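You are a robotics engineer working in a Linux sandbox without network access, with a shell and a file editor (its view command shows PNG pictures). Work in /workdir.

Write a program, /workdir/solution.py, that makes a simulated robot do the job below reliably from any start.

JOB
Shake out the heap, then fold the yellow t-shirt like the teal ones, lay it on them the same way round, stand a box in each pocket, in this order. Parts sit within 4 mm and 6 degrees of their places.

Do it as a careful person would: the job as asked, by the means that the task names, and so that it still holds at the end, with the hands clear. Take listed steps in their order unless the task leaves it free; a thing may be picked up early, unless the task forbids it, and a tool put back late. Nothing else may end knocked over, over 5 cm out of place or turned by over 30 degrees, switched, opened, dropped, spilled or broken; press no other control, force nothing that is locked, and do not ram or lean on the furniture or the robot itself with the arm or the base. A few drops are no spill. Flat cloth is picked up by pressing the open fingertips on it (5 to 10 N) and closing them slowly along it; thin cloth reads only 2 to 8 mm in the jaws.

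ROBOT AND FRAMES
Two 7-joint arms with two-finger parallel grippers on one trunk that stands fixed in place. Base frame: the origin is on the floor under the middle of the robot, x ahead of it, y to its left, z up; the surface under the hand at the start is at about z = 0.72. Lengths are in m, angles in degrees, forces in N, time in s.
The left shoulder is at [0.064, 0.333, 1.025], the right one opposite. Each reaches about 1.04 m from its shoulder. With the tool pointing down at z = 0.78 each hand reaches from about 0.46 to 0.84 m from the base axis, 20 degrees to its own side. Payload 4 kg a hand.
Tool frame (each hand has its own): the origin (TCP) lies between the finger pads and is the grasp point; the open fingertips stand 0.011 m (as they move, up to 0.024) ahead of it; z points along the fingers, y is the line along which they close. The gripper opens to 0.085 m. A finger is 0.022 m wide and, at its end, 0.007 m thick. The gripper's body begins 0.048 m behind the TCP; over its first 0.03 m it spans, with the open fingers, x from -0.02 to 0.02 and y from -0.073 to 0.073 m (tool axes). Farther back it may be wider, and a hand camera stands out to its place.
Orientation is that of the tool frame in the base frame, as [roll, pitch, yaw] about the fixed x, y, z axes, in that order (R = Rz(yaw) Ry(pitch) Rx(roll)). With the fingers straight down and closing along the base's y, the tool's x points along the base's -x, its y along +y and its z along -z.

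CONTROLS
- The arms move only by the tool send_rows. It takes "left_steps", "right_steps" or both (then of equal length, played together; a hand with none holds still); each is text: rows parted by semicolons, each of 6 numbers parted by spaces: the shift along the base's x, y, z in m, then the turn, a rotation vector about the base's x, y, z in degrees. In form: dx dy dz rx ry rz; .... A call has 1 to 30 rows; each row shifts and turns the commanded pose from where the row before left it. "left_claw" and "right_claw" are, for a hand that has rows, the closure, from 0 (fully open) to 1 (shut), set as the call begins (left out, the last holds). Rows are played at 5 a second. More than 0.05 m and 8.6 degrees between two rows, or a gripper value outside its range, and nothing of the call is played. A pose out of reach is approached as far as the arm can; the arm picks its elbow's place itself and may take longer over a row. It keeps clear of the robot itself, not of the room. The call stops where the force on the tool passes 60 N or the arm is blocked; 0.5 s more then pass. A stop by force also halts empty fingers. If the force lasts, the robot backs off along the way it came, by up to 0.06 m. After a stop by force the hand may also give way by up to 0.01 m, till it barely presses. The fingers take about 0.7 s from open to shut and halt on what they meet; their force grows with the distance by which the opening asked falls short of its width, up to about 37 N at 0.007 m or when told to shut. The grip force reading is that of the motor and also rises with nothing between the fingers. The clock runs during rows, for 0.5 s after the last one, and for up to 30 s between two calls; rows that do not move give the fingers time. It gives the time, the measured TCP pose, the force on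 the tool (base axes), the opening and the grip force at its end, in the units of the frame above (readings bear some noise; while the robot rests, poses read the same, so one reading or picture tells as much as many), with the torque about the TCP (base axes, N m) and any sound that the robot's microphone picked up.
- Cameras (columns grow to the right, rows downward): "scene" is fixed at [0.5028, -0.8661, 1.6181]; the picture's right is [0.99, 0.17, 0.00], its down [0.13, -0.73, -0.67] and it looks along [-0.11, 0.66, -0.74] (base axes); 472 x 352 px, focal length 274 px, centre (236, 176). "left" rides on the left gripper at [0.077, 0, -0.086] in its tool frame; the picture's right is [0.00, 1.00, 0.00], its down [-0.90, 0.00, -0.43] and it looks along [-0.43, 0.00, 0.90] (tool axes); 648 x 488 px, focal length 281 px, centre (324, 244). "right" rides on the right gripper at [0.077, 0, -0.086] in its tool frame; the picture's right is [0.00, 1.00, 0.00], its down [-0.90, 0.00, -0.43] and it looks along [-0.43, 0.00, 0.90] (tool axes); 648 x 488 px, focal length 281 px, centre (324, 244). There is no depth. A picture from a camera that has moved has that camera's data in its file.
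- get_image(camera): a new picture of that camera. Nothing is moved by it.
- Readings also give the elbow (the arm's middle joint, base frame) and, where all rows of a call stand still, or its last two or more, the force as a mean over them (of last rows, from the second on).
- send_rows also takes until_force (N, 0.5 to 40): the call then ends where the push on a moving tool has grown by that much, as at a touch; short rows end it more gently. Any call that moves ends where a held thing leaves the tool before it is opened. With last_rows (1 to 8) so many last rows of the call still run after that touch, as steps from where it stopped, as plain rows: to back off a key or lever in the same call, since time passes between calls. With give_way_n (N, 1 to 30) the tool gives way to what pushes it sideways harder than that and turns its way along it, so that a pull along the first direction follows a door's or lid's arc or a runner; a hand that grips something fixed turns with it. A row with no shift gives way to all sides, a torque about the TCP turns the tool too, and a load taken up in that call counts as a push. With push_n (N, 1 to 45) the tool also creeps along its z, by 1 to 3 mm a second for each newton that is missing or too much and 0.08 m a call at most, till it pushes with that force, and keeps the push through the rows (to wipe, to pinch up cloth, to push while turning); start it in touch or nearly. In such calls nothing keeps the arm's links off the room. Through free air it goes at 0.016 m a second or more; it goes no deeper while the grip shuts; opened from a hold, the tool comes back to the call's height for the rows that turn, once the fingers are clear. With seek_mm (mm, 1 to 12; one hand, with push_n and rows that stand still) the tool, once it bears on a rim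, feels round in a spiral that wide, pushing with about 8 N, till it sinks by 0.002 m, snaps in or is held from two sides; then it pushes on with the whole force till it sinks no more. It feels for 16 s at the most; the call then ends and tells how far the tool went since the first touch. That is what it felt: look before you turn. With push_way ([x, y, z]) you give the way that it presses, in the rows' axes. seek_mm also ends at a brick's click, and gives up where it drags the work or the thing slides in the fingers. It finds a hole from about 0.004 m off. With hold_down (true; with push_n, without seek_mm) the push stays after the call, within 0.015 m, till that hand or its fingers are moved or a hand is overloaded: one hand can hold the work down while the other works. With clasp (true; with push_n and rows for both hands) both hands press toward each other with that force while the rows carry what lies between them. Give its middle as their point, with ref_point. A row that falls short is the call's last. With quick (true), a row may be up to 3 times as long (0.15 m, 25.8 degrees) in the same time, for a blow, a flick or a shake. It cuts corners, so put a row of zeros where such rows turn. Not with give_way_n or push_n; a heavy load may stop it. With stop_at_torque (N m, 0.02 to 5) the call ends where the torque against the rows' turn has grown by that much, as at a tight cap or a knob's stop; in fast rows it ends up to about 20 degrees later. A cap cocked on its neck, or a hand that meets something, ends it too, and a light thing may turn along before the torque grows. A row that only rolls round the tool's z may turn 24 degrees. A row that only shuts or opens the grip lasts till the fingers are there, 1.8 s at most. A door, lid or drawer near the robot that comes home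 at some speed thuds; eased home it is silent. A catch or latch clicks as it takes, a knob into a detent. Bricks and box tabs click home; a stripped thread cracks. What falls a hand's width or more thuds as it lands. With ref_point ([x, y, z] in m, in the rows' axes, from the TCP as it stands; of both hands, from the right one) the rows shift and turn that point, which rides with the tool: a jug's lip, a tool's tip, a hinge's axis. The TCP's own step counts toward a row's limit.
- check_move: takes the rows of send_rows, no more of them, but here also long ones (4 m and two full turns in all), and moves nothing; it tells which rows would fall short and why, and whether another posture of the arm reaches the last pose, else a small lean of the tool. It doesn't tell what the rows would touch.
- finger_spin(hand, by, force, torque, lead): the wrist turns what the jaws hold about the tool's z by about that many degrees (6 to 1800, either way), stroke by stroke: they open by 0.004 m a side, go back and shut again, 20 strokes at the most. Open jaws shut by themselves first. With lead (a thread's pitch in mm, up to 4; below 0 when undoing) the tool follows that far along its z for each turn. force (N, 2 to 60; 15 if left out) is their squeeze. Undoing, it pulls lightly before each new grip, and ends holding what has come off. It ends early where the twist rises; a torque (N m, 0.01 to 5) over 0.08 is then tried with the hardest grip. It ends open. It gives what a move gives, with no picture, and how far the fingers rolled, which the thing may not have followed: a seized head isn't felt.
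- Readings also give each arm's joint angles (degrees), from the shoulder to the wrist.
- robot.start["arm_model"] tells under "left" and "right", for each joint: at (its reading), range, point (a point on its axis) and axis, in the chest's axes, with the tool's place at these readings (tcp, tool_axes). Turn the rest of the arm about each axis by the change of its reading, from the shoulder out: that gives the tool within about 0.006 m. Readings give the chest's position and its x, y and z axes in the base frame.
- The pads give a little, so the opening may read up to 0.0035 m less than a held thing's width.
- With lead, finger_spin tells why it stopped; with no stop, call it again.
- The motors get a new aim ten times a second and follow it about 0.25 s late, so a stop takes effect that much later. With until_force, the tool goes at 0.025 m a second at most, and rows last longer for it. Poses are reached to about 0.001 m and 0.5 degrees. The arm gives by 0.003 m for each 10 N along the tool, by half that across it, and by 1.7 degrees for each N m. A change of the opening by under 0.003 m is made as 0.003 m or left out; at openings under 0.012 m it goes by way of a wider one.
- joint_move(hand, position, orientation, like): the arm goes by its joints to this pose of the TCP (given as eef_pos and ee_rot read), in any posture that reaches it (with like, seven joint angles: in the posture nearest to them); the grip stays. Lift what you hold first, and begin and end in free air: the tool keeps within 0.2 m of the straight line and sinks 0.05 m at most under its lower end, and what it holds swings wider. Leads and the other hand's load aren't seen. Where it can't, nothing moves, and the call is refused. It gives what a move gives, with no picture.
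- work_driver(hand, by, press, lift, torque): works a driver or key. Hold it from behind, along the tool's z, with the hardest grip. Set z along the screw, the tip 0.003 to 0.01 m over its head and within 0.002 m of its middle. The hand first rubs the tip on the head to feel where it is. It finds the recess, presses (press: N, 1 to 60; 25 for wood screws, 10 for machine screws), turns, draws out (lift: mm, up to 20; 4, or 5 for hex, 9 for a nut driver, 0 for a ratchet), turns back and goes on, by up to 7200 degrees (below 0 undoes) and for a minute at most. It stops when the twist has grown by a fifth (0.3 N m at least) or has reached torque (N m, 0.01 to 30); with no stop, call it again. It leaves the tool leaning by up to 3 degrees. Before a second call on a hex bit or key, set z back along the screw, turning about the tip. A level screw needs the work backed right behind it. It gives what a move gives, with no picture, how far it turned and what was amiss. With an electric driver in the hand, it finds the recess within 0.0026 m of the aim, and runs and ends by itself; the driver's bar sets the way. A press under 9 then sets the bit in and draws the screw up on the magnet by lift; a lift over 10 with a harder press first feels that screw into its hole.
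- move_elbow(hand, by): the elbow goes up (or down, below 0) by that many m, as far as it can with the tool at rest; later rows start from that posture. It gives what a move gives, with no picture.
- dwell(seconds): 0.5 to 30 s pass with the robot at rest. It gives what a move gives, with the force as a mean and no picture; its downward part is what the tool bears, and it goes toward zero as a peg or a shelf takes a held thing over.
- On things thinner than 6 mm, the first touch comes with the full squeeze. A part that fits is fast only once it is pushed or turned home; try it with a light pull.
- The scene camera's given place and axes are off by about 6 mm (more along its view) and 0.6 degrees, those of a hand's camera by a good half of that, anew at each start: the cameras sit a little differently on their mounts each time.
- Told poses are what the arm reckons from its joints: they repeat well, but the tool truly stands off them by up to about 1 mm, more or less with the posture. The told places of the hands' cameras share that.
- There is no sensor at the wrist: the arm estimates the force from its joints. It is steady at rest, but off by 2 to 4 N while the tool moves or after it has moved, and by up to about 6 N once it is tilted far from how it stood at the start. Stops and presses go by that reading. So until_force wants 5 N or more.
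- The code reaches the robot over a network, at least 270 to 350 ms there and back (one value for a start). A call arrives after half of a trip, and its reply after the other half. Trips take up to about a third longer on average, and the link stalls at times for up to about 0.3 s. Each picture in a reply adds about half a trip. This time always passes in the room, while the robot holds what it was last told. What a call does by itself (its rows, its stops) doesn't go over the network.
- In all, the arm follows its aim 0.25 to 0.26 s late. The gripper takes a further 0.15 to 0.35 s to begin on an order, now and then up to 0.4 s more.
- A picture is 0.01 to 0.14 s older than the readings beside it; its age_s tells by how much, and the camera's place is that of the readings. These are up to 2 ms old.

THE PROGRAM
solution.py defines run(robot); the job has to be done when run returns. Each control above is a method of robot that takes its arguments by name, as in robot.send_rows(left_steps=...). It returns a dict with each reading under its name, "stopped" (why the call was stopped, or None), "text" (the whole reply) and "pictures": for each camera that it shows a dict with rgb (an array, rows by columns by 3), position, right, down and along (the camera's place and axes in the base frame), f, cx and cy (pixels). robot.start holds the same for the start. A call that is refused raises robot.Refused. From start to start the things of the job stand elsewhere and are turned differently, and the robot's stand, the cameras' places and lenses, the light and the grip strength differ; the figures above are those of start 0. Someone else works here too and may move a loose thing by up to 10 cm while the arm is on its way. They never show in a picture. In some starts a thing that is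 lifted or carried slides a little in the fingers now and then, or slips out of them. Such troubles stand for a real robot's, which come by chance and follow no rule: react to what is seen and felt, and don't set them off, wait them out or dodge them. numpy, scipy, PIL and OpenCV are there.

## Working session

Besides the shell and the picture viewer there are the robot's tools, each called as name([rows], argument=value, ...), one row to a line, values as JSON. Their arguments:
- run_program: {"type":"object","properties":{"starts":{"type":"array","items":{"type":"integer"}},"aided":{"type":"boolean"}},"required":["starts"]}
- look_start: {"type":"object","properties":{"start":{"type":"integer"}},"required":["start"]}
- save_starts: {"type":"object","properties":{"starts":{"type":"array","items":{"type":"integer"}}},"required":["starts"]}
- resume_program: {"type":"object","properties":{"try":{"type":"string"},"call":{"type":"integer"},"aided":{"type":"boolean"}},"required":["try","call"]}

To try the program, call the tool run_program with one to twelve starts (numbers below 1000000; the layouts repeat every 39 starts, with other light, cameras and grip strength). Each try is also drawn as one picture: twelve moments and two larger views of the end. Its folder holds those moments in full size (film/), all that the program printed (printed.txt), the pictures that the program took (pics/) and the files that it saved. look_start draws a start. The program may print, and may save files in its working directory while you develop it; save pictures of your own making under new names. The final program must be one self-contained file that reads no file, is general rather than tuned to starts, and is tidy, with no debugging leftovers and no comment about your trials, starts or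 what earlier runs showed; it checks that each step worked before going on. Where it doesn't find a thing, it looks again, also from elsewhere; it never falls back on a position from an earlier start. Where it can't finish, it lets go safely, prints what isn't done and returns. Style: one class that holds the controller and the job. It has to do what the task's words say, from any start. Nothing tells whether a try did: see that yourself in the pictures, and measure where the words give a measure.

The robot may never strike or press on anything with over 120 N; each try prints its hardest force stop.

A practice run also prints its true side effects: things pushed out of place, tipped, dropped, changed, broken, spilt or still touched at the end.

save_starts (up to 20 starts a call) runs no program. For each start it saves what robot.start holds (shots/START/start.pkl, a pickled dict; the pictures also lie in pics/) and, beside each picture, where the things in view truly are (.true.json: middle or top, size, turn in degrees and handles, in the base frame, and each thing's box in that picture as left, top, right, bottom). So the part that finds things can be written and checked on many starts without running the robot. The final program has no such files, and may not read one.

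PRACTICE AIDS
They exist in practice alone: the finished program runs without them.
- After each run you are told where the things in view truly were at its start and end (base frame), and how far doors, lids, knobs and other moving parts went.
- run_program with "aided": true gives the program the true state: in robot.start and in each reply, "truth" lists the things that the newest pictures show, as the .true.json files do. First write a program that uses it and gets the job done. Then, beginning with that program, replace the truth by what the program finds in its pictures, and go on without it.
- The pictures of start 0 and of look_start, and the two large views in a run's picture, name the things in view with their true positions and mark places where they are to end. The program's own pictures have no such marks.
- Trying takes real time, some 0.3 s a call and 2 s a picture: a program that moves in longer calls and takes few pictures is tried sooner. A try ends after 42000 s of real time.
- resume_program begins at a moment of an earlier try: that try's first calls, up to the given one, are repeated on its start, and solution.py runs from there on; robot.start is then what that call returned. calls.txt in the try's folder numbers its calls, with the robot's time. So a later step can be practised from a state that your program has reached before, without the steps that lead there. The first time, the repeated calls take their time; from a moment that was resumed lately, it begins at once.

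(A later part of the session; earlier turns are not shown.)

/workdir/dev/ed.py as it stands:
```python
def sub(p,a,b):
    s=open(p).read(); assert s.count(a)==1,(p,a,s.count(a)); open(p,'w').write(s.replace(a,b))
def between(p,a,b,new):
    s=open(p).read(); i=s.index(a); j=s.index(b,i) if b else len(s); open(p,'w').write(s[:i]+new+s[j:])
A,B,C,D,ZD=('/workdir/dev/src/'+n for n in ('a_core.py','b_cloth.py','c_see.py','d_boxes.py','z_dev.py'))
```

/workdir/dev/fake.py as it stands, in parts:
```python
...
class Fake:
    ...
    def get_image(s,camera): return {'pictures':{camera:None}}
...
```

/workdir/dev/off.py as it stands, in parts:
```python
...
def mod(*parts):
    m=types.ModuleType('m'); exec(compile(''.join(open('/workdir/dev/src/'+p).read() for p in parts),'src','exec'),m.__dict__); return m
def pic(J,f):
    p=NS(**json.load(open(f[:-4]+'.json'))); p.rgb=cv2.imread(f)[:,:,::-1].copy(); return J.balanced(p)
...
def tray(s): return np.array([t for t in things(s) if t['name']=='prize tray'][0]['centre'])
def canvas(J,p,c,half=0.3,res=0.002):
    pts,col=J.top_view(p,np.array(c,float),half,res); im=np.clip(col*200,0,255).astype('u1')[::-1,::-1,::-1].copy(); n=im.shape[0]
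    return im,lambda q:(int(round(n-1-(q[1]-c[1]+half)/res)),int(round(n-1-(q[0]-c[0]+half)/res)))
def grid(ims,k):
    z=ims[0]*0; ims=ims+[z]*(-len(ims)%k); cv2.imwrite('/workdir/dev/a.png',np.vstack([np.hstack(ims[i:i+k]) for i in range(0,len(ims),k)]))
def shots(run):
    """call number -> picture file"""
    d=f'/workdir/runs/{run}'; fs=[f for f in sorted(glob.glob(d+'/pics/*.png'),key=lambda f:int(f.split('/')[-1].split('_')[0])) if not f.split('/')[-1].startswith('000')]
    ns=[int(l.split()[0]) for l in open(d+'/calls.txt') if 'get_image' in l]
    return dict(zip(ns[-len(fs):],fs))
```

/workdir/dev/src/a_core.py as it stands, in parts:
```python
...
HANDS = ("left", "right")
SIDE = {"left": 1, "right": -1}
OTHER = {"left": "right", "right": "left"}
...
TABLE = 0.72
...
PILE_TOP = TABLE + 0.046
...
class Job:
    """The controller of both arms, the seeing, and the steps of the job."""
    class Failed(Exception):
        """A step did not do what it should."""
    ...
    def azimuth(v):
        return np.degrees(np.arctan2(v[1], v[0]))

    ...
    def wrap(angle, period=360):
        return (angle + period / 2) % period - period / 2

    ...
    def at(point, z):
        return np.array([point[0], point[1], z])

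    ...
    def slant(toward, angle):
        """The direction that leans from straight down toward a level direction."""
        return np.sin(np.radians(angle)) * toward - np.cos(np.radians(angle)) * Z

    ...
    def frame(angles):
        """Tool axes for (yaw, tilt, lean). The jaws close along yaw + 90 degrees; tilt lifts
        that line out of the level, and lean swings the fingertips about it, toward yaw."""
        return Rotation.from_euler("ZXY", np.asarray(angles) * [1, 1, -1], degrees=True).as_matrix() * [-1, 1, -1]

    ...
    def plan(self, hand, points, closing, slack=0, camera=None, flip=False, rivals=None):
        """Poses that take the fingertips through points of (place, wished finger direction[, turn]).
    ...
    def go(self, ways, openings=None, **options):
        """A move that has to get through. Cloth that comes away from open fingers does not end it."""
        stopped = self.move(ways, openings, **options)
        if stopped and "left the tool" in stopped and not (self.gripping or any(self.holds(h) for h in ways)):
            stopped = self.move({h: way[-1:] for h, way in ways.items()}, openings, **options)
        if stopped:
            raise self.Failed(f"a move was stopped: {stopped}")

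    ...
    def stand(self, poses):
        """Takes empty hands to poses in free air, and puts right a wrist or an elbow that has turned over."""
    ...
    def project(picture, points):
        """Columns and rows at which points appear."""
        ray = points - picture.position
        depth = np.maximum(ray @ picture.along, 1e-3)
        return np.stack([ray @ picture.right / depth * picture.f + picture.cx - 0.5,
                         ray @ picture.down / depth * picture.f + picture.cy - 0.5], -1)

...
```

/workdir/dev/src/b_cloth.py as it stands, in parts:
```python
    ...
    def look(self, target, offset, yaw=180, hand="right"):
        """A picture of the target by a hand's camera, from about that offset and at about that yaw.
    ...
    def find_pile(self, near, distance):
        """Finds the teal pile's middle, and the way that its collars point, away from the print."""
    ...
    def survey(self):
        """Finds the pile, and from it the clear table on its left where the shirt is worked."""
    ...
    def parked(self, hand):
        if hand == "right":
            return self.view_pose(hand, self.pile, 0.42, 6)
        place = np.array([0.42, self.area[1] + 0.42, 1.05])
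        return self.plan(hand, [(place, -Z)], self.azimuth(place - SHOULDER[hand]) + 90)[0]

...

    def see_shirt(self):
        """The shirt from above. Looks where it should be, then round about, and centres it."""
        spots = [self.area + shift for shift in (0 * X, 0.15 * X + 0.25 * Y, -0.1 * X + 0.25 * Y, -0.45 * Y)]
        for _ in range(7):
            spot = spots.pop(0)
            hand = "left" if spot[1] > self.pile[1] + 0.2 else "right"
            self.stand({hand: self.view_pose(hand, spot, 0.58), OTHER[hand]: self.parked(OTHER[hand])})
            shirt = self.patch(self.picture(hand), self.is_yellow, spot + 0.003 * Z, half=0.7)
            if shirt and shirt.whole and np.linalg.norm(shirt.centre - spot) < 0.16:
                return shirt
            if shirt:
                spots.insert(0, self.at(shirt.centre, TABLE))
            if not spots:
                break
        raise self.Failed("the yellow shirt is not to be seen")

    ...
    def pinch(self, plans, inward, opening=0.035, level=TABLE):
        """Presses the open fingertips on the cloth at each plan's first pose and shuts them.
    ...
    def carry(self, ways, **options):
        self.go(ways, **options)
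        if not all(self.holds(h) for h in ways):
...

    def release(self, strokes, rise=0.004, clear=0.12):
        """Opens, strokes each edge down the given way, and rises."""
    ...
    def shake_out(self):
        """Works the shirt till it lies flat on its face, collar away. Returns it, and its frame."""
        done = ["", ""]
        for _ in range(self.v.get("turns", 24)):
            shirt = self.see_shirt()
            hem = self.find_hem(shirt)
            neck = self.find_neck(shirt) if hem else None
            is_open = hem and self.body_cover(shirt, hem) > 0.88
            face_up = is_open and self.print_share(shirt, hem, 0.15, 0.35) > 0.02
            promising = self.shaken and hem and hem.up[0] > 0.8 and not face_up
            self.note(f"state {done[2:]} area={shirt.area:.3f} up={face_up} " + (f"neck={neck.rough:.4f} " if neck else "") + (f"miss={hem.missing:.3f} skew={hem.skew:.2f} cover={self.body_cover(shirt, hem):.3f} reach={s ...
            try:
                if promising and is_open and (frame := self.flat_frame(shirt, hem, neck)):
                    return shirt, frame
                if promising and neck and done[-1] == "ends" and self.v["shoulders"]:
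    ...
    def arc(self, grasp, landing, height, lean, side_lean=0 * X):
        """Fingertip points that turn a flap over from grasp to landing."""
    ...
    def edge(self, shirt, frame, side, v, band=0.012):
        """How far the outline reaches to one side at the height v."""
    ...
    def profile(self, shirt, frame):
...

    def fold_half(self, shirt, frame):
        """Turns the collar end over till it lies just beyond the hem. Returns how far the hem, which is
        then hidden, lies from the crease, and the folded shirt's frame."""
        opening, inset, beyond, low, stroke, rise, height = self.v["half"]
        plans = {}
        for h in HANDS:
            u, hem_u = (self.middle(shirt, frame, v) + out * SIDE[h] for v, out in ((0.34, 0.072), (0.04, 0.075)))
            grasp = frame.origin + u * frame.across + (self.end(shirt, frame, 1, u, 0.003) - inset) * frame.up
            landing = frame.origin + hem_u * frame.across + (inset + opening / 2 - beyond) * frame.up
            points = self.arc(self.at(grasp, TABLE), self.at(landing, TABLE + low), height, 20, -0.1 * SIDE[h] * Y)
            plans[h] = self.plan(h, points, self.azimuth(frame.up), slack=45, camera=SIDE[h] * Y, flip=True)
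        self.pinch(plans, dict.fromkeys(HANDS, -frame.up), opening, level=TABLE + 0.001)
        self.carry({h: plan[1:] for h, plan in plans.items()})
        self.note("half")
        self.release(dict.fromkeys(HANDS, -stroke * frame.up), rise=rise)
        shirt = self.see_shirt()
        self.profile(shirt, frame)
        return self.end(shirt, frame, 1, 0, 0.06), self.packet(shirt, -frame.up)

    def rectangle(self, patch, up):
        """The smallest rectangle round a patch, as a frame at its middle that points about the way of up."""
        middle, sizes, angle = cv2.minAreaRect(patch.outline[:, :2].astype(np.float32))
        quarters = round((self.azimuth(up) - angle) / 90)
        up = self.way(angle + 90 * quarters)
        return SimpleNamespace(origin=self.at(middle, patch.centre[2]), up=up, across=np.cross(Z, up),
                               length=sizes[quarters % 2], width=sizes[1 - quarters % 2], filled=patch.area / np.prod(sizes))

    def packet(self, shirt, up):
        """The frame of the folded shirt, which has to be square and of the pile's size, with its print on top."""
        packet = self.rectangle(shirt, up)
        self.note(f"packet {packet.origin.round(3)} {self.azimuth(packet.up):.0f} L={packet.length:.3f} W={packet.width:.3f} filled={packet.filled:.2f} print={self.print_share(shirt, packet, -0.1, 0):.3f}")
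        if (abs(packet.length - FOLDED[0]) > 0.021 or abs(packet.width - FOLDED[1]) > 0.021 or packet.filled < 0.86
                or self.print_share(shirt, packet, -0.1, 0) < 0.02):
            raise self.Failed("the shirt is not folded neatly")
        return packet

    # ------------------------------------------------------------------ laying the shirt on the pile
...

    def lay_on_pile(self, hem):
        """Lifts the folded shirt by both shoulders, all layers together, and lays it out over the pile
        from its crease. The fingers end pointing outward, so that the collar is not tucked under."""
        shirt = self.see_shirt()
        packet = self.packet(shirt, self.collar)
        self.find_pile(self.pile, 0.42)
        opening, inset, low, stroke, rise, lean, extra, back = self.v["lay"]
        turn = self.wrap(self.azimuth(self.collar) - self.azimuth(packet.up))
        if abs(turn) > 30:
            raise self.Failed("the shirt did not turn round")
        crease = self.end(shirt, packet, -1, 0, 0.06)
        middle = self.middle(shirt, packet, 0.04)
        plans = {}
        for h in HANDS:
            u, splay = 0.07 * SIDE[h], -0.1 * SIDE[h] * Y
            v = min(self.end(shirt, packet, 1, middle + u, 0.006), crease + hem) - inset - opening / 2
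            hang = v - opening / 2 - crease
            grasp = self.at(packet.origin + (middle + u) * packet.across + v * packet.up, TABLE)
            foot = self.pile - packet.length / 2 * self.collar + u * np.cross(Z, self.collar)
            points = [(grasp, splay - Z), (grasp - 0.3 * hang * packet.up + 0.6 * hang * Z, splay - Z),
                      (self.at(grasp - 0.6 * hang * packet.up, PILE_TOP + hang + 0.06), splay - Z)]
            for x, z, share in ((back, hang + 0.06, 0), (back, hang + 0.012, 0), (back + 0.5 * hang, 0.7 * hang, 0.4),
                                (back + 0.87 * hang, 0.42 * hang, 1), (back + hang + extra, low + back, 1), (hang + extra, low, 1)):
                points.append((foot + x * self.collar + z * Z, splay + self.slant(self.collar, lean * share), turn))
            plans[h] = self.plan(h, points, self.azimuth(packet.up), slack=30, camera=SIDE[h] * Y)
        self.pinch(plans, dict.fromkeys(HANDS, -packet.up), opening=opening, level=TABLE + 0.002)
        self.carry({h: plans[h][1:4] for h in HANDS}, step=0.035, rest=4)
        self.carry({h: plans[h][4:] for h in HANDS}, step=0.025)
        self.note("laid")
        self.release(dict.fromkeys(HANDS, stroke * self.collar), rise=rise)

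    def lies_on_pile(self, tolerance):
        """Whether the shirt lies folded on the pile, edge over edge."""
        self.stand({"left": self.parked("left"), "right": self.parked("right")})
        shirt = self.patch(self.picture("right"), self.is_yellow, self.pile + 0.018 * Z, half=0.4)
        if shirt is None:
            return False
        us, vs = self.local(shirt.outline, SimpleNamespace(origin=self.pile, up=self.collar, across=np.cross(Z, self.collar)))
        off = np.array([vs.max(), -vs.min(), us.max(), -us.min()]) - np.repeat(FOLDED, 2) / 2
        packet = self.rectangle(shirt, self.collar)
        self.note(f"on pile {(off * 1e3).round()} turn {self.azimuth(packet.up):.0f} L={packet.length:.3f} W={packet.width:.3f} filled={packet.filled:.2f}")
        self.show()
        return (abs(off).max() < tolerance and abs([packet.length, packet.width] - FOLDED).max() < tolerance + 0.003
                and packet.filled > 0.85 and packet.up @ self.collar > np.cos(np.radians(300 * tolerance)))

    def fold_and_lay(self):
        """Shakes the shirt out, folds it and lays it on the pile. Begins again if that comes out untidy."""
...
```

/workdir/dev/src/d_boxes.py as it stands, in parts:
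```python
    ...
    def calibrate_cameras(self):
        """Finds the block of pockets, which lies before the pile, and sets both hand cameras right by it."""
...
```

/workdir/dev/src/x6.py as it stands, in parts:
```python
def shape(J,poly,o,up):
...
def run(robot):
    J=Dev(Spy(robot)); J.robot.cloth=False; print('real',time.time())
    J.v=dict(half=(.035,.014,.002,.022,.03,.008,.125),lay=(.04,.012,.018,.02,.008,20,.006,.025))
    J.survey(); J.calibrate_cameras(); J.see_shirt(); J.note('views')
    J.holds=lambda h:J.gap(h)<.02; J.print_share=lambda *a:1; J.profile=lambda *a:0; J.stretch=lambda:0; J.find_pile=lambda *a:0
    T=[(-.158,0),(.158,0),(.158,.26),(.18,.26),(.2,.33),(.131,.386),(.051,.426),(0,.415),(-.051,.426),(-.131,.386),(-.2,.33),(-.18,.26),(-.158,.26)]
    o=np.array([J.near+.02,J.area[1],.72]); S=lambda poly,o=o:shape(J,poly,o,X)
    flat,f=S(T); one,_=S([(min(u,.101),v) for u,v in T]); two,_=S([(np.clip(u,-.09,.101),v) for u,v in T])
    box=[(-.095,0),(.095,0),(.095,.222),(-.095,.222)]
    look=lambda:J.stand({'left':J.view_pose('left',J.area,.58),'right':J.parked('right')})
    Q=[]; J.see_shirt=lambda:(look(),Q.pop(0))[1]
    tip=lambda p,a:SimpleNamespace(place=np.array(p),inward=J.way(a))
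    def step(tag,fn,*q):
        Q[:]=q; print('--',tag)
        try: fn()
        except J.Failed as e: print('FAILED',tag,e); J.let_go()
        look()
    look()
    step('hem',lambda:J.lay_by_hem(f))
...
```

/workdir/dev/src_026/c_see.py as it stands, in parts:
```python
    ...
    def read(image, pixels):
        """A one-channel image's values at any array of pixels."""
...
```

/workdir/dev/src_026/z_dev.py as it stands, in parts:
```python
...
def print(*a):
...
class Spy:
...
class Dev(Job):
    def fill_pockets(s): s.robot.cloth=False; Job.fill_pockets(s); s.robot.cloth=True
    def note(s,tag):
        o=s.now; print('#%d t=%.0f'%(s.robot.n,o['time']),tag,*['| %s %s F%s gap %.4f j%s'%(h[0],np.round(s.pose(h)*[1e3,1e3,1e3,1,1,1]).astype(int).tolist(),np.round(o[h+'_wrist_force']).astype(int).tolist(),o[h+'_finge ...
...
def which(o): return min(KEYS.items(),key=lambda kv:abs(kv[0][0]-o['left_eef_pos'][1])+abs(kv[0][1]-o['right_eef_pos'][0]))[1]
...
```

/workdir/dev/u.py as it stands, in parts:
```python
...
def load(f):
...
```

View /workdir/dev/a.png

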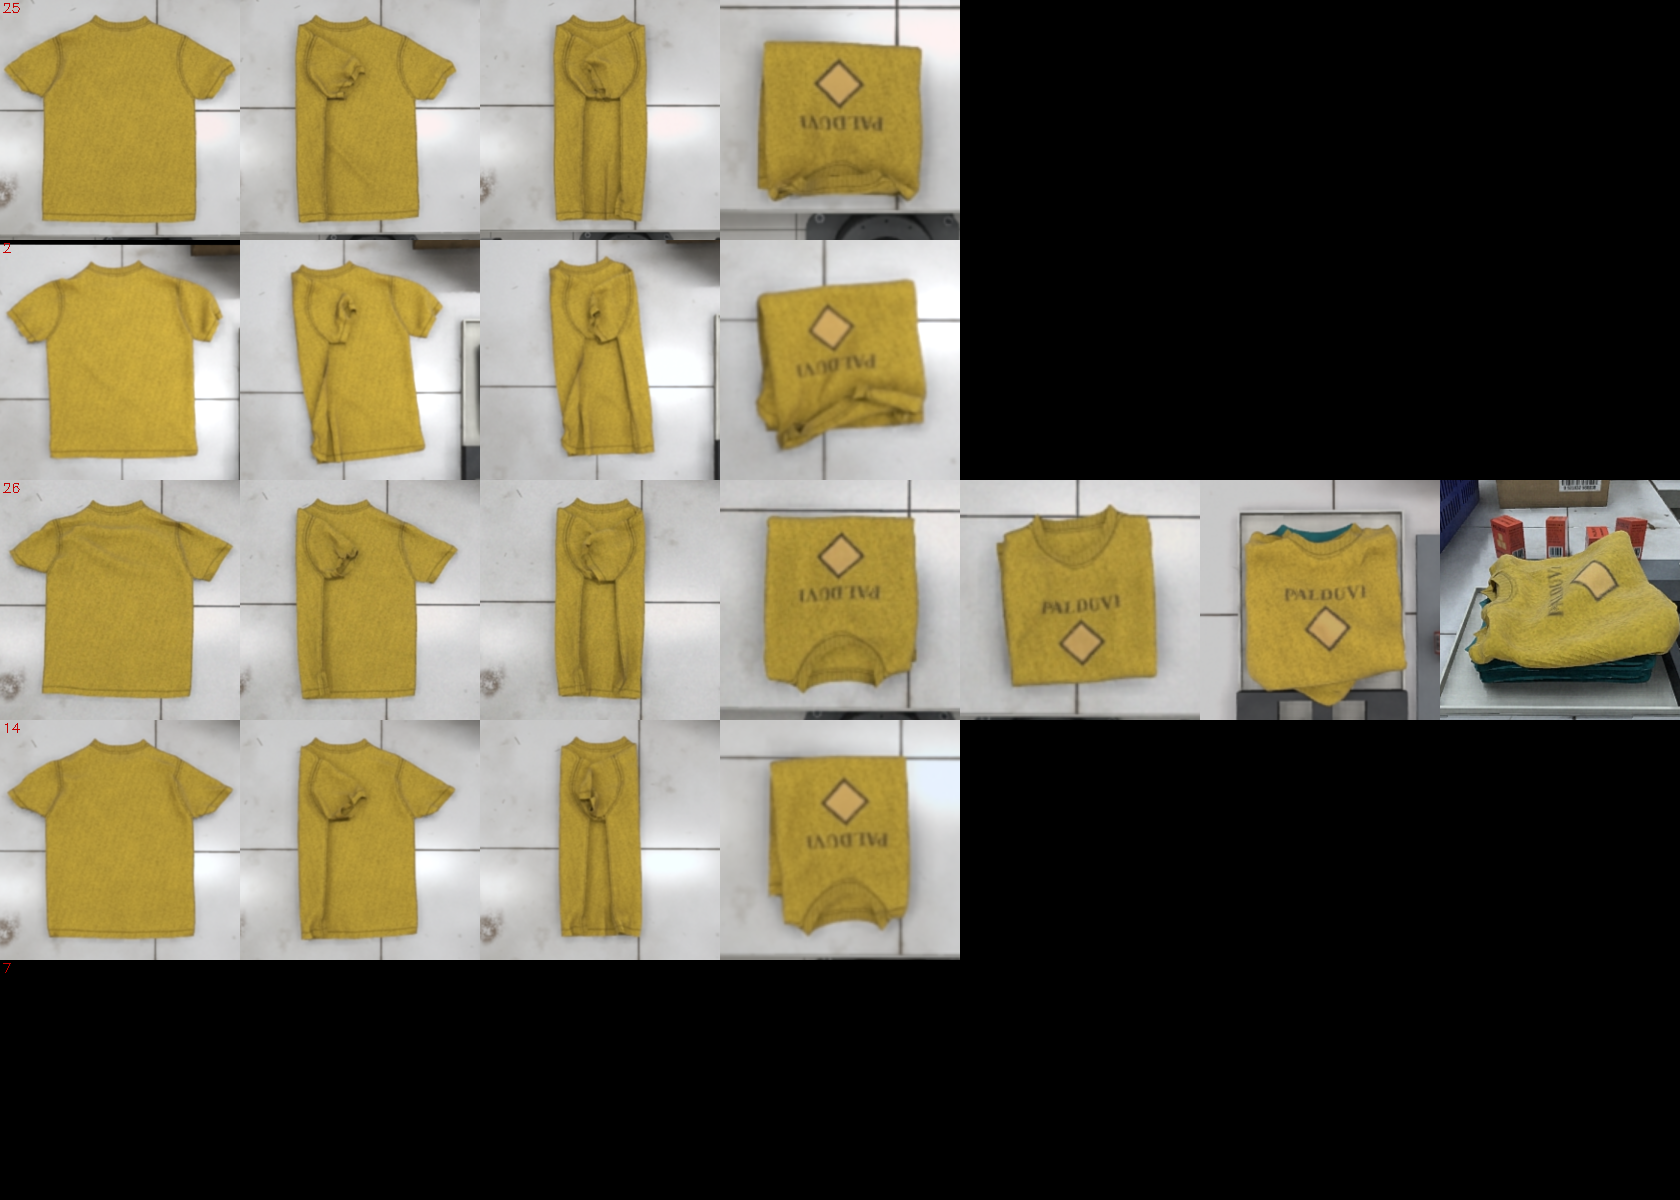

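```bash
cd /workdir/runs; grep -A14 "spin" 025_start26/log.txt | cut -c1-220 | head -24; echo; ls -d 024* 023* 022* 021* 020*; grep -hE "pinched|laid|half|on pile|packet|pic" 024_*/log.txt | cut -c1-260 | head -30; for s in 25 2 26 14 7 31 32; do grep -B2 -E " half " 025_start$s/log.txt | grep -E "pinched|half" | sed -E 's/ j\[[^]]*\]//g; s/F\[[^]]*\]//g' | cut -c1-160; done
```

```text
#66 t=190 spin [-0.4, 0.1, 9.4]
  #70 pic left open 0.29 top 0.759 mid [0.43, 0.001, 0.733] size [0.196 0.189] neck [0.546, 0.008, 0.722]
#70 t=202 packet [ 0.44  -0.002  0.723] 6 L=0.226 W=0.202 filled=0.93 print=0.150
  #72 pic right open 0.29 top 0.759 mid [0.43, 0.001, 0.733] size [0.196 0.189] neck [0.546, 0.008, 0.722]
#72 t=204 pile [ 0.566 -0.38   0.766] 1.1 0.215 0.176
#73 t=211 press | l [493, 75, 751, -84, 0, 6] F[0, 0, 10] gap 0.0407 j[-2, -8, -116, 32] | r [507, -68, 750, 96, 0, 6] F[-2, -3, 8] gap 0.0407 j[16, -28, -88, 39]
#75 t=215 pinched | l [490, 76, 759, -84, 0, 6] F[1, -2, 1] gap 0.0064 j[-1, -8, -116, 32] | r [506, -68, 757, 95, 0, 6] F[0, -1, -1] gap 0.0092 j[17, -28, -89, 40]
#77 t=224 laid | l [606, -304, 808, -89, 30, 12] F[-2, 0, 0] gap 0.0056 j[12, 10, -150, 46] | r [605, -452, 806, 91, -36, 6] F[-2, -1, 0] gap 0.0084 j[-1, -112, 45, 21]
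  #81 pic right open 0.3 top 0.822 mid [0.545, -0.39, 0.783] size [0.183 0.193] neck [0.646, -0.383, 0.767] [[0.667, -0.47, 0.777], [0.657, -0.287, 0.778], [0.464, -0.285, 0.786], [0.476, -0.485, 0.794]]
#81 t=233 on pile [-15.  26.   2.  15.] turn 4 L=0.233 W=0.206 filled=0.85
  #83 pic left open 0.3 top 0.822 mid [0.545, -0.39, 0.783] size [0.183 0.193] neck [0.646, -0.383, 0.767] [[0.667, -0.47, 0.777], [0.657, -0.287, 0.778], [0.464, -0.285, 0.786], [0.476, -0.485, 0.794]]
the shirt does not lie neatly on the pile
  #86 pic left open 0.3 top 0.822 mid [0.545, -0.39, 0.783] size [0.183 0.193] neck [0.646, -0.383, 0.767] [[0.667, -0.47, 0.777], [0.657, -0.287, 0.778], [0.464, -0.285, 0.786], [0.476, -0.485, 0.794]]
  #88 pic right open 0.3 top 0.822 mid [0.545, -0.39, 0.783] size [0.183 0.193] neck [0.646, -0.383, 0.767] [[0.667, -0.47, 0.777], [0.657, -0.287, 0.778], [0.464, -0.285, 0.786], [0.476, -0.485, 0.794]]
#88 t=252 state [] area=0.051 up=None 

020_start7
021_start7
022_start7
023_start7
024_start7
  #2 pic left open 0.55 top 0.759 mid [0.534, 0.087, 0.728] size [0.197 0.409] neck [0.729, 0.083, 0.722]
#5 t=184 pinched | l [706, 166, 757, -90, 0, 6] F[1, 0, 0] gap 0.0035 j[-10, 3, -104, 62] | r [710, 11, 758, 90, 0, 12] F[-1, -1, -1] gap 0.0029 j[24, -36, -102, 74]
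#6 t=188 half | l [323, 163, 766, -90, 15, -3] F[0, -1, 0] gap 0.0035 j[24, 13, -147, -3] | r [322, 14, 767, 90, -15, 6] F[-1, 0, 1] gap 0.0023 j[26, -42, -108, 10]
  #11 pic left open 0.29 top 0.757 mid [0.412, 0.088, 0.733] size [0.199 0.201] neck [0.309, 0.079, 0.724]
#11 t=202 packet namespace(origin=array([0.40478942, 0.09113372, 0.723     ]), up=array([-0.99990994, -0.01342088,  0.        ]), across=array([ 0.01342088, -0.99990994,  0.        ]), length=0.21696148812770844, width=0.20119160413742065, filled=np.float64(0.
  #17 pic left open 0.29 top 0.757 mid [0.401, 0.002, 0.732] size [0.186 0.195] neck [0.504, 0.014, 0.723]
#17 t=219 packet namespace(origin=array([0.40606993, 0.00380671, 0.723     ]), up=array([0.99920403, 0.03989113, 0.        ]), across=array([-0.03989113,  0.99920403,  0.        ]), length=0.2155960351228714, width=0.20435018837451935, filled=np.float64(0.9298
  #19 pic right open 0.29 top 0.757 mid [0.401, 0.002, 0.732] size [0.186 0.195] neck [0.504, 0.014, 0.723]
#22 t=232 pinched | l [472, 77, 758, -88, 0, 6] F[0, -1, 0] gap 0.0075 j[-17, 13, -132, 31] | r [478, -66, 758, 92, 0, 6] F[0, 0, 0] gap 0.0107 j[-8, 0, -118, 33]
  #24 pic scene open 0.1 top 1.007 mid [0.388, -0.383, 0.913] size [0.065 0.157] neck [0.417, -0.369, 0.977]
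#25 t=241 laid | l [562, -300, 805, -90, 9, 18] F[-2, -2, 0] gap 0.0072 j[-22, 18, -144, 58] | r [566, -450, 803, 90, 0, 6] F[-3, -1, 1] gap 0.0104 j[8, -15, -62, 50]
  #26 pic scene open 0.26 top 0.808 mid [0.496, -0.38, 0.778] size [0.187 0.182] neck [0.581, -0.367, 0.771] [[0.579, -0.469, 0.776], [0.576, -0.282, 0.787], [0.394, -0.286, 0.773], [0.402, -0.487, 0.783]]
  #31 pic right open 0.28 top 0.803 mid [0.496, -0.38, 0.778] size [0.189 0.202] neck [0.588, -0.369, 0.768] [[0.597, -0.469, 0.776], [0.595, -0.28, 0.791], [0.393, -0.287, 0.771], [0.401, -0.487, 0.78]]
#31 t=254 on pile [-16.  -4.  15.] turn 2 0.217 0.207 0.93
  #33 pic left open 0.28 top 0.803 mid [0.496, -0.38, 0.778] size [0.189 0.202] neck [0.588, -0.369, 0.768] [[0.597, -0.469, 0.776], [0.595, -0.28, 0.791], [0.393, -0.287, 0.771], [0.401, -0.487, 0.78]]
#64 t=178 pinched | l [713, 200, 757, -91, 0, 6]  gap 0.0032 | r [718, 42, 758, 89, 0, 21]  gap 0.0020
#65 t=182 half | l [320, 200, 766, -91, 6, 0]  gap 0.0032 | r [316, 49, 767, 89, -12, 6]  gap 0.0020
#102 t=297 pinched | l [745, 393, 757, -83, 0, 6]  gap 0.0027 | r [741, 233, 764, 67, -15, 33]  gap 0.0016
#103 t=302 half | l [355, 354, 768, -83, 6, 6]  gap 0.0027 | r [368, 201, 767, 127, -21, -6]  gap 0.0016
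#59 t=172 pinched | l [740, 165, 758, -91, 0, 6]  gap 0.0024 | r [738, 7, 760, 74, 3, 18]  gap 0.0036
#60 t=176 half | l [352, 168, 766, -91, 15, 0]  gap 0.0024 | r [347, 16, 767, 104, -21, 3]  gap 0.0036
#60 t=176 pinched | l [754, 219, 757, -89, 0, 6]  gap 0.0035 | r [759, 58, 760, 76, 0, 30]  gap 0.0040
#61 t=180 half | l [367, 213, 766, -89, 12, 3]  gap 0.0035 | r [368, 61, 766, 106, -21, 0]  gap 0.0035
#184 t=546 pinched | l [756, 213, 758, -89, 0, 6]  gap 0.0045 | r [766, 54, 760, 77, 0, 30]  gap 0.0045
#185 t=551 half | l [372, 203, 766, -88, 15, 0]  gap 0.0045 | r [373, 52, 766, 106, -21, 0]  gap 0.0040
#68 t=205 pinched | l [686, 158, 757, -88, 0, 6]  gap 0.0020 | r [696, 5, 757, 92, 0, 6]  gap 0.0032
#69 t=210 half | l [295, 145, 767, -88, 9, 0]  gap 0.0020 | r [300, -6, 767, 92, -9, 6]  gap 0.0032
```

```bash
cd /workdir; python3 - <<'EOF'
import json
T=json.load(open('shots/0/pics/000_scene.true.json'))
for t in T['things']:
    if 'shirt' in t['name']: print(t)
print([k for k in T]); print({k:v for k,v in T.items() if k!='things'})
EOF
cd dev; python3 - <<'EOF'
from off import *
J=mod('a_core.py').Job(NS(start={})); S=shots('027_start4'); p=pic(J,S[min(S)]); t=tray(4)
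ims=[canvas(J,p,[t[0]+.057,t[1],.76],.16,.0007)[0]]
S=shots('024_start7'); t=tray(7); ims.append(canvas(J,pic(J,S[31]),[t[0]+.057,t[1],.78],.16,.0007)[0])
p=pic(J,S[33]); c=J.project(p,np.array([t[0]+.057,t[1],.78])); ims.append(cv2.resize(cv2.getRectSubPix(p.rgb[:,:,::-1].copy(),(300,300),(float(c[0]),float(c[1]))),ims[0].shape[:2]))
grid(ims,3)
EOF
```

```text
{'name': 'yellow t-shirt', 'centre': [0.706, 0.474, 0.752], 'corners': [[0.825, 0.519, 0.728], [0.753, 0.572, 0.722], [0.605, 0.405, 0.723], [0.653, 0.374, 0.724]], 'top_z': 0.831, 'own_corners': [[0.708, 0.395, 0.721], [0.702, 0.467, 0.721], [0.806, 0.521, 0.721], [0.627, 0.421, 0.721]], 'lies_open': 0.21, 'neck': [0.731, 0.558, 0.725], 'box': [295, 93, 335, 124]}
{'name': 'folded teal t-shirt', 'centre': [0.517, -0.328, 0.755], 'size': [0.189, 0.229, 0.021], 'yaw': -90.0, 'tilt': 0, 'foot_top_z': [0.745, 0.766], 'box': [232, 206, 295, 256]}
{'name': 'folded teal t-shirt', 'centre': [0.52, -0.332, 0.734], 'size': [0.189, 0.229, 0.021], 'yaw': -90.0, 'tilt': 0, 'foot_top_z': [0.722, 0.746], 'box': [231, 235, 293, 260]}
['time_s', 'things']
{'time_s': 0.0}Traceback (most recent call last):
  File "<stdin>", line 4, in <module>
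KeyError: 31
```

View /workdir/dev/a.png

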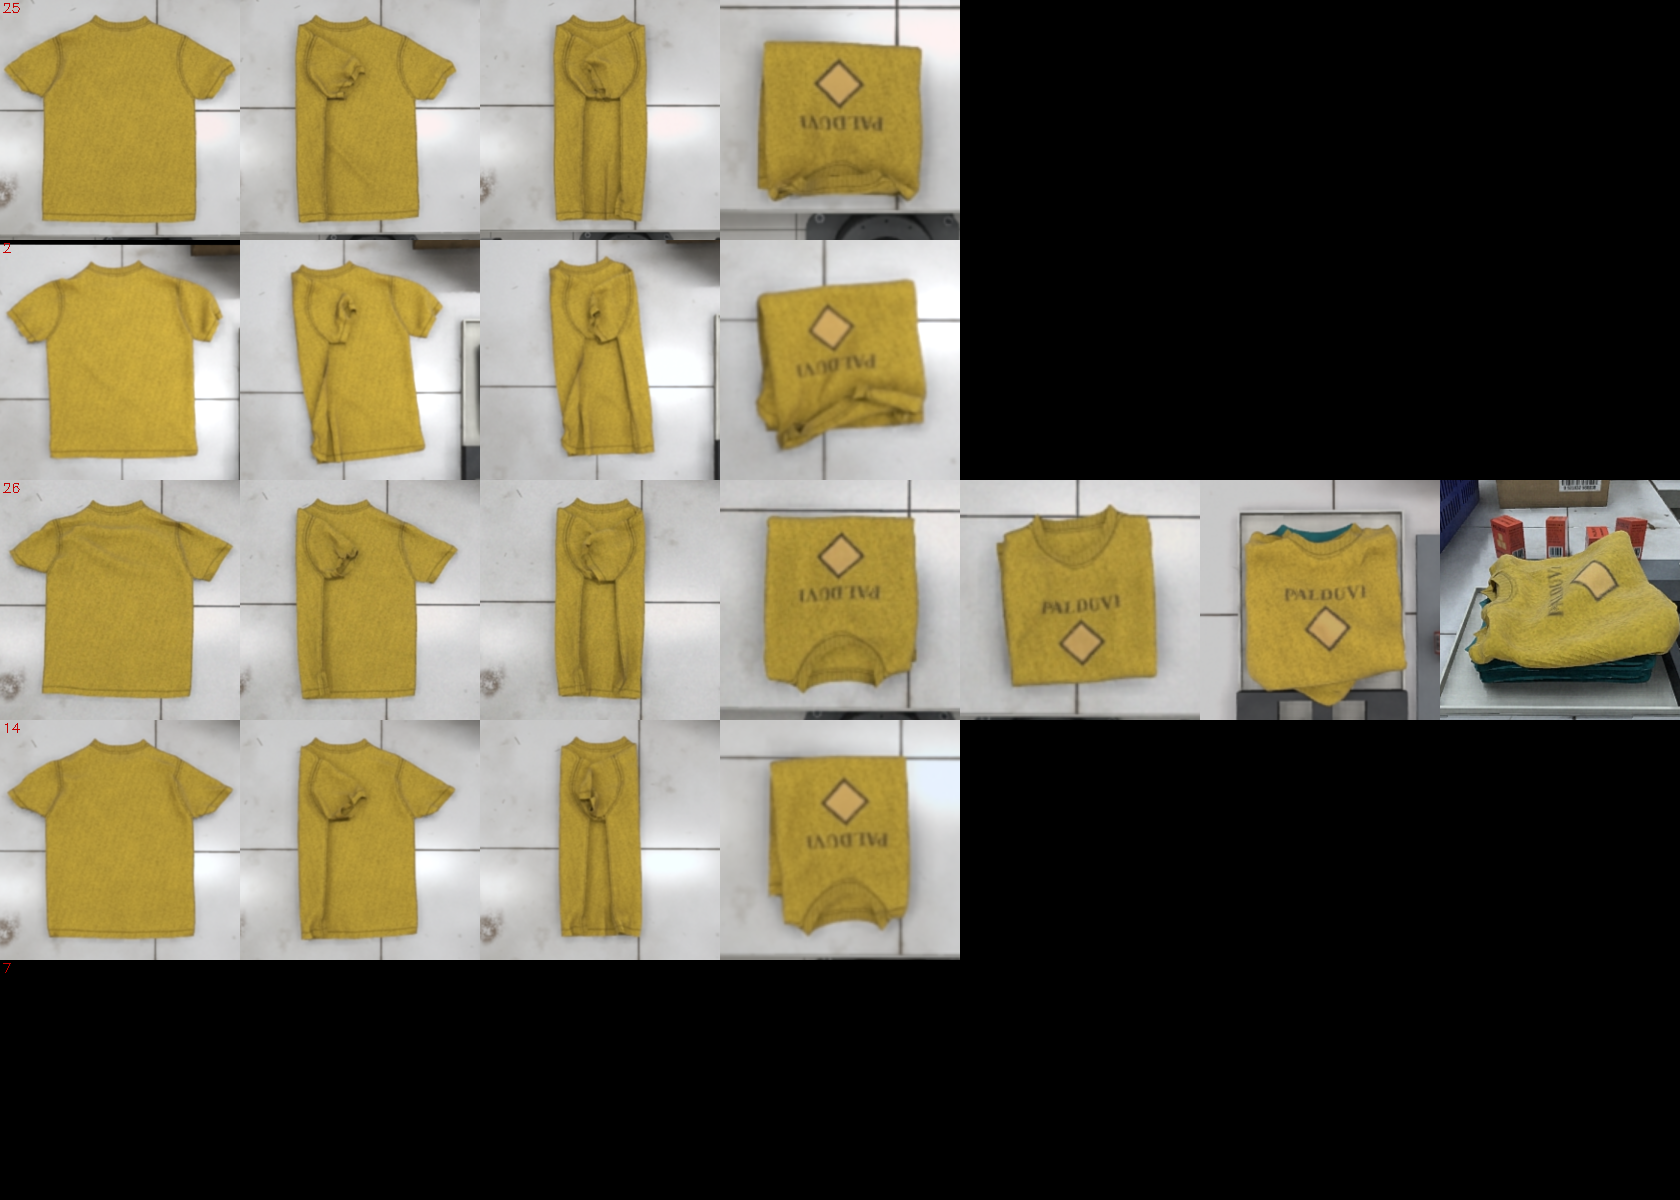

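```bash
cd /workdir/dev; ls ../runs/024_start7/pics | grep png | tail -8; python3 - <<'EOF'
from off import *
J=mod('a_core.py').Job(NS(start={})); S=shots('027_start4'); p=pic(J,S[min(S)]); t=tray(4)
ims=[canvas(J,p,[t[0]+.057,t[1],.76],.16,.0007)[0]]
t=tray(7); R=sorted(glob.glob('../runs/024_start7/pics/*right.png')); L=sorted(glob.glob('../runs/024_start7/pics/*left.png'))
ims.append(canvas(J,pic(J,R[-1]),[t[0]+.057,t[1],.78],.16,.0007)[0])
p=pic(J,L[-1]); c=J.project(p,np.array([t[0]+.057,t[1],.78])); ims.append(cv2.resize(cv2.getRectSubPix(p.rgb[:,:,::-1].copy(),(300,300),(float(c[0]),float(c[1]))),ims[0].shape[:2]))
grid(ims,3)
EOF
```

```text
082_left.png
093_left.png
101_left.png
103_right.png
109_scene.png
111_scene.png
117_right.png
119_left.png
```

View /workdir/dev/a.png

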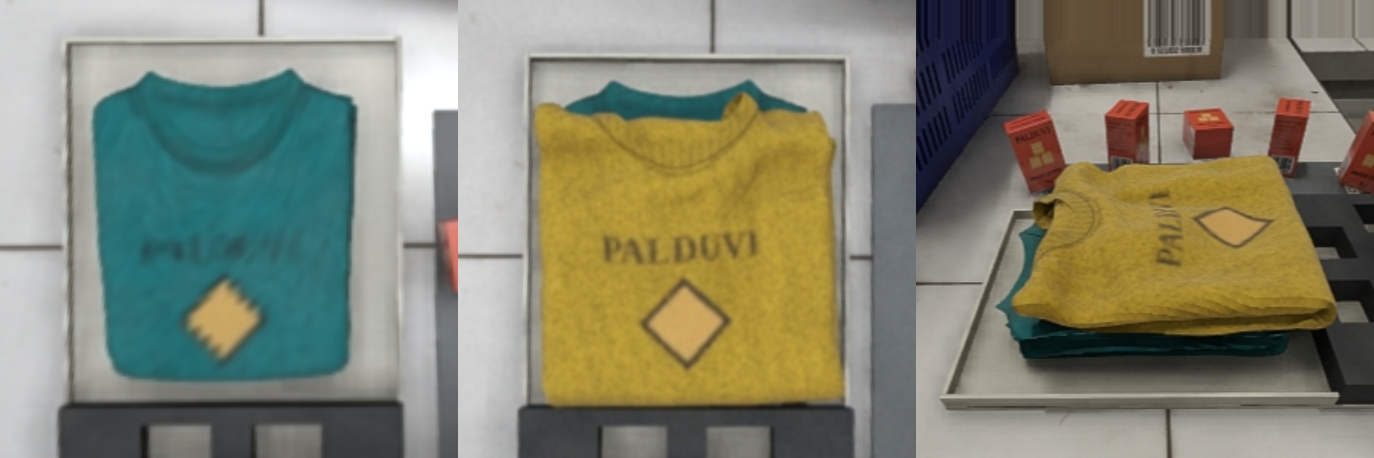

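```bash
cd /workdir/dev; cp -r src src_027; python3 - <<'EOF'
from ed import *
sub(B,'''    def see_shirt(self):
        """The shirt from above. Looks where it should be, then round about, and centres it."""''','''    def see_shirt(self, level=0.003):
        """The shirt from above, with its edges taken to lie at that level over the table.
        Looks where it should be, then round about, and centres it."""''')
sub(B,'spot + 0.003 * Z, half=0.7)','spot + level * Z, half=0.7)')
sub(B,'''        shirt = self.see_shirt()
        self.profile(shirt, frame)
        crease''','''        shirt = self.see_shirt(0.006)
        self.profile(shirt, frame)
        crease''')
between(B,'    def fold_half','    def rectangle','''    def fold_half(self, shirt, frame):
        """Turns the collar end over till it lies just beyond the hem. Returns how far the hem, which is
        then hidden, lies from the crease, and the folded shirt's frame."""
        opening, inset, beyond, low, stroke, rise, apart = self.v["half"]
        plans = {}
        for h in HANDS:
            u, hem_u = (self.middle(shirt, frame, v) + out * SIDE[h] for v, out in ((0.34, apart), (0.04, apart + 0.003)))
            grasp = frame.origin + u * frame.across + (self.end(shirt, frame, 1, u, 0.003) - inset) * frame.up
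            landing = frame.origin + hem_u * frame.across + (inset + opening / 2 - beyond) * frame.up
            points = self.arc(self.at(grasp, TABLE), self.at(landing, TABLE + low), 0.125, 20, -0.12 * SIDE[h] * Y)
            plans[h] = self.plan(h, points, self.azimuth(frame.up), slack=45, camera=SIDE[h] * Y, flip=True)
        self.pinch(plans, dict.fromkeys(HANDS, -frame.up), opening, level=TABLE + 0.001)
        self.carry({h: plan[1:] for h, plan in plans.items()})
        self.note("half")
        self.peek()
        self.release(dict.fromkeys(HANDS, -stroke * frame.up), rise=rise)
        for height in (0.014, 0.009, None):
            shirt = self.see_shirt(0.01)
            self.profile(shirt, frame)
            middle = self.middle(shirt, frame, 0.06)
            tips = [self.end(shirt, frame, -1, middle + u, 0.014) for u in (0.048, -0.048)]
            self.note(f"tips {np.round(tips, 3)}")
            if max(tips) < -0.009 or height is None:
                break
            self.smooth_collar(frame.origin + middle * frame.across, -frame.up, height)
        return self.end(shirt, frame, 1, 0, 0.06), self.packet(shirt, -frame.up)

    def smooth_collar(self, edge, outward, height):
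        """Strokes a collar that has curled back out over the edge of the folded shirt."""
        hand = "left" if edge[1] > 0 else "right"
        line = ((-0.06, 0.08), (-0.06, 0.012), (-0.03, 0.003), (0.035, 0), (0.045, 0.08))
        points = [(self.at(edge + x * outward, TABLE + height + z), -Z) for x, z in line]
        self.stand({OTHER[hand]: self.parked(OTHER[hand])})
        self.go({hand: self.plan(hand, points, self.azimuth(outward) + 90)}, {hand: 0.06}, step=0.025)

''')
between(B,'    def lay_on_pile','    def lies_on_pile','''    def lay_on_pile(self, hem):
        """Lifts the folded shirt by both shoulders, all layers together, and lays it out over the pile
        from its crease. The hands back up as they land, so that the collar is not tucked under."""
        shirt = self.see_shirt(0.01)
        packet = self.packet(shirt, self.collar)
        self.find_pile(self.pile, 0.42)
        opening, inset, over, low, lean, extra, back = self.v["lay"]
        turn = self.wrap(self.azimuth(self.collar) - self.azimuth(packet.up))
        if abs(turn) > 30:
            raise self.Failed("the shirt did not turn round")
        crease = self.end(shirt, packet, -1, 0, 0.06)
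        middle = self.middle(shirt, packet, 0.04)
        plans = {}
        for h in HANDS:
            u, splay = 0.068 * SIDE[h], -0.12 * SIDE[h] * Y
            v = min(self.end(shirt, packet, 1, middle + u, 0.006), crease + hem + over) - inset - opening / 2
            hang = v - opening / 2 - crease
            grasp = self.at(packet.origin + (middle + u) * packet.across + v * packet.up, TABLE)
            foot = self.pile - packet.length / 2 * self.collar + u * np.cross(Z, self.collar)
            points = [(grasp, splay - Z), (grasp - 0.3 * hang * packet.up + 0.6 * hang * Z, splay - Z),
                      (self.at(grasp - 0.6 * hang * packet.up, PILE_TOP + hang + 0.06), splay - Z)]
            end = hang + extra
            for x, z, share in ((0, hang + 0.06, 0), (0, hang + 0.012, 0), (0.5 * hang, 0.78 * hang, 0.5),
                                (end - 0.012, 0.052, 1), (end - 0.012 - 0.2 * back, 0.028, 1),
                                (end - 0.006 - back, low, 1), (end, low, 1)):
                points.append((foot + x * self.collar + z * Z, splay + self.slant(self.collar, lean * share), turn))
            plans[h] = self.plan(h, points, self.azimuth(packet.up), slack=30, camera=SIDE[h] * Y)
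        self.pinch(plans, dict.fromkeys(HANDS, -packet.up), opening=opening, level=TABLE + 0.002)
        self.carry({h: plans[h][1:4] for h in HANDS}, step=0.035, rest=4)
        self.peek("scene")
        self.carry({h: plans[h][4:7] for h in HANDS}, step=0.025)
        self.peek()
        self.carry({h: plans[h][7:9] for h in HANDS}, step=0.015)
        self.peek()
        self.carry({h: plans[h][9:] for h in HANDS}, step=0.015)
        self.note("laid")
        self.peek()
        self.release(dict.fromkeys(HANDS, 0.02 * self.collar), rise=0.012)

''')
sub(ZD,'''    def note(s,tag):''','''    def peek(s,c='left'): print('  #%d peek'%(s.robot.n+1)); s.robot.get_image(camera=c)
    def note(s,tag):''')
open('/workdir/dev/src/x7.py','w').write('''H=[(.035,.014,0,.022,.03,.008,.072),(.026,.010,0,.017,.04,.004,.066)]
L=[(.045,-.002,.01,.013,30,.006,0),(.045,-.002,.01,.013,30,.006,.032),(.04,.012,0,.013,30,.006,.038)]
ORDER=[0,1,2,3,4,21,8,6,32,11,14,24]
def run(robot):
    j=Dev(Spy(robot)); k=ORDER.index(which(robot.start)); print('real',time.time())
    j.v=dict(turns=8,rounds=1,shoulders=k%4<2,half=H[k%2],lay=L[k%3]); print(j.v)
    try: j.survey(); j.calibrate_cameras(); j.fold_and_lay()
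    except j.Failed as e: print('FAILED',e)
    j.note('end'); print('real',time.time())
''')
s=open('/workdir/dev/src/x6.py').read()
s=s.replace("J.v=dict(half=(.035,.014,.002,.022,.03,.008,.125),lay=(.04,.012,.018,.02,.008,20,.006,.025))","J.v=dict(half=(.026,.010,0,.017,.04,.004,.066),lay=(.04,.012,0,.013,30,.006,.038))").replace("J.see_shirt=lambda:(look(),Q.pop(0))[1]","J.see_shirt=lambda *a:(look(),Q[0])[1]")
open('/workdir/dev/src/x6.py','w').write(s)
EOF
timeout 500 python3 t10.py 6,2,21 x6.py .125
```

```text
  #47 peek
  #68 peek
  #70 peek
  #72 peek
  #74 peek
  #142 peek
6
   [ 0.41 -0.38]
   j2 29 [('hem', 'carry', 'l', -26), ('hem', 'shake', 'l', -26), ('diag', 'shake', 'l', -25), ('diag', 'carry', 'l', -23)]
  #47 peek
  #68 peek
  #70 peek
  #72 peek
  #74 peek
  #142 peek
2
   [ 0.46 -0.08]
   j2 25 [('hem', 'carry', 'l', -18), ('hem', 'shake', 'l', -18), ('hem', 'carry', 'l', -14), ('diag', 'carry', 'l', -7)]
  #47 peek
  #70 peek
  #72 peek
  #74 peek
  #76 peek
  #144 peek
21
   [ 0.46 -0.58]
   (('', 'left'), 16, ([0.42, -0.44, 1.01], 0.821, 94, -17))
   j2 40 [('hem', 'carry', 'r', -24), ('hem', 'shake', 'r', -24), ('hem', 'carry', 'r', -19), ('diag', 'shake', 'r', -18)]
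```

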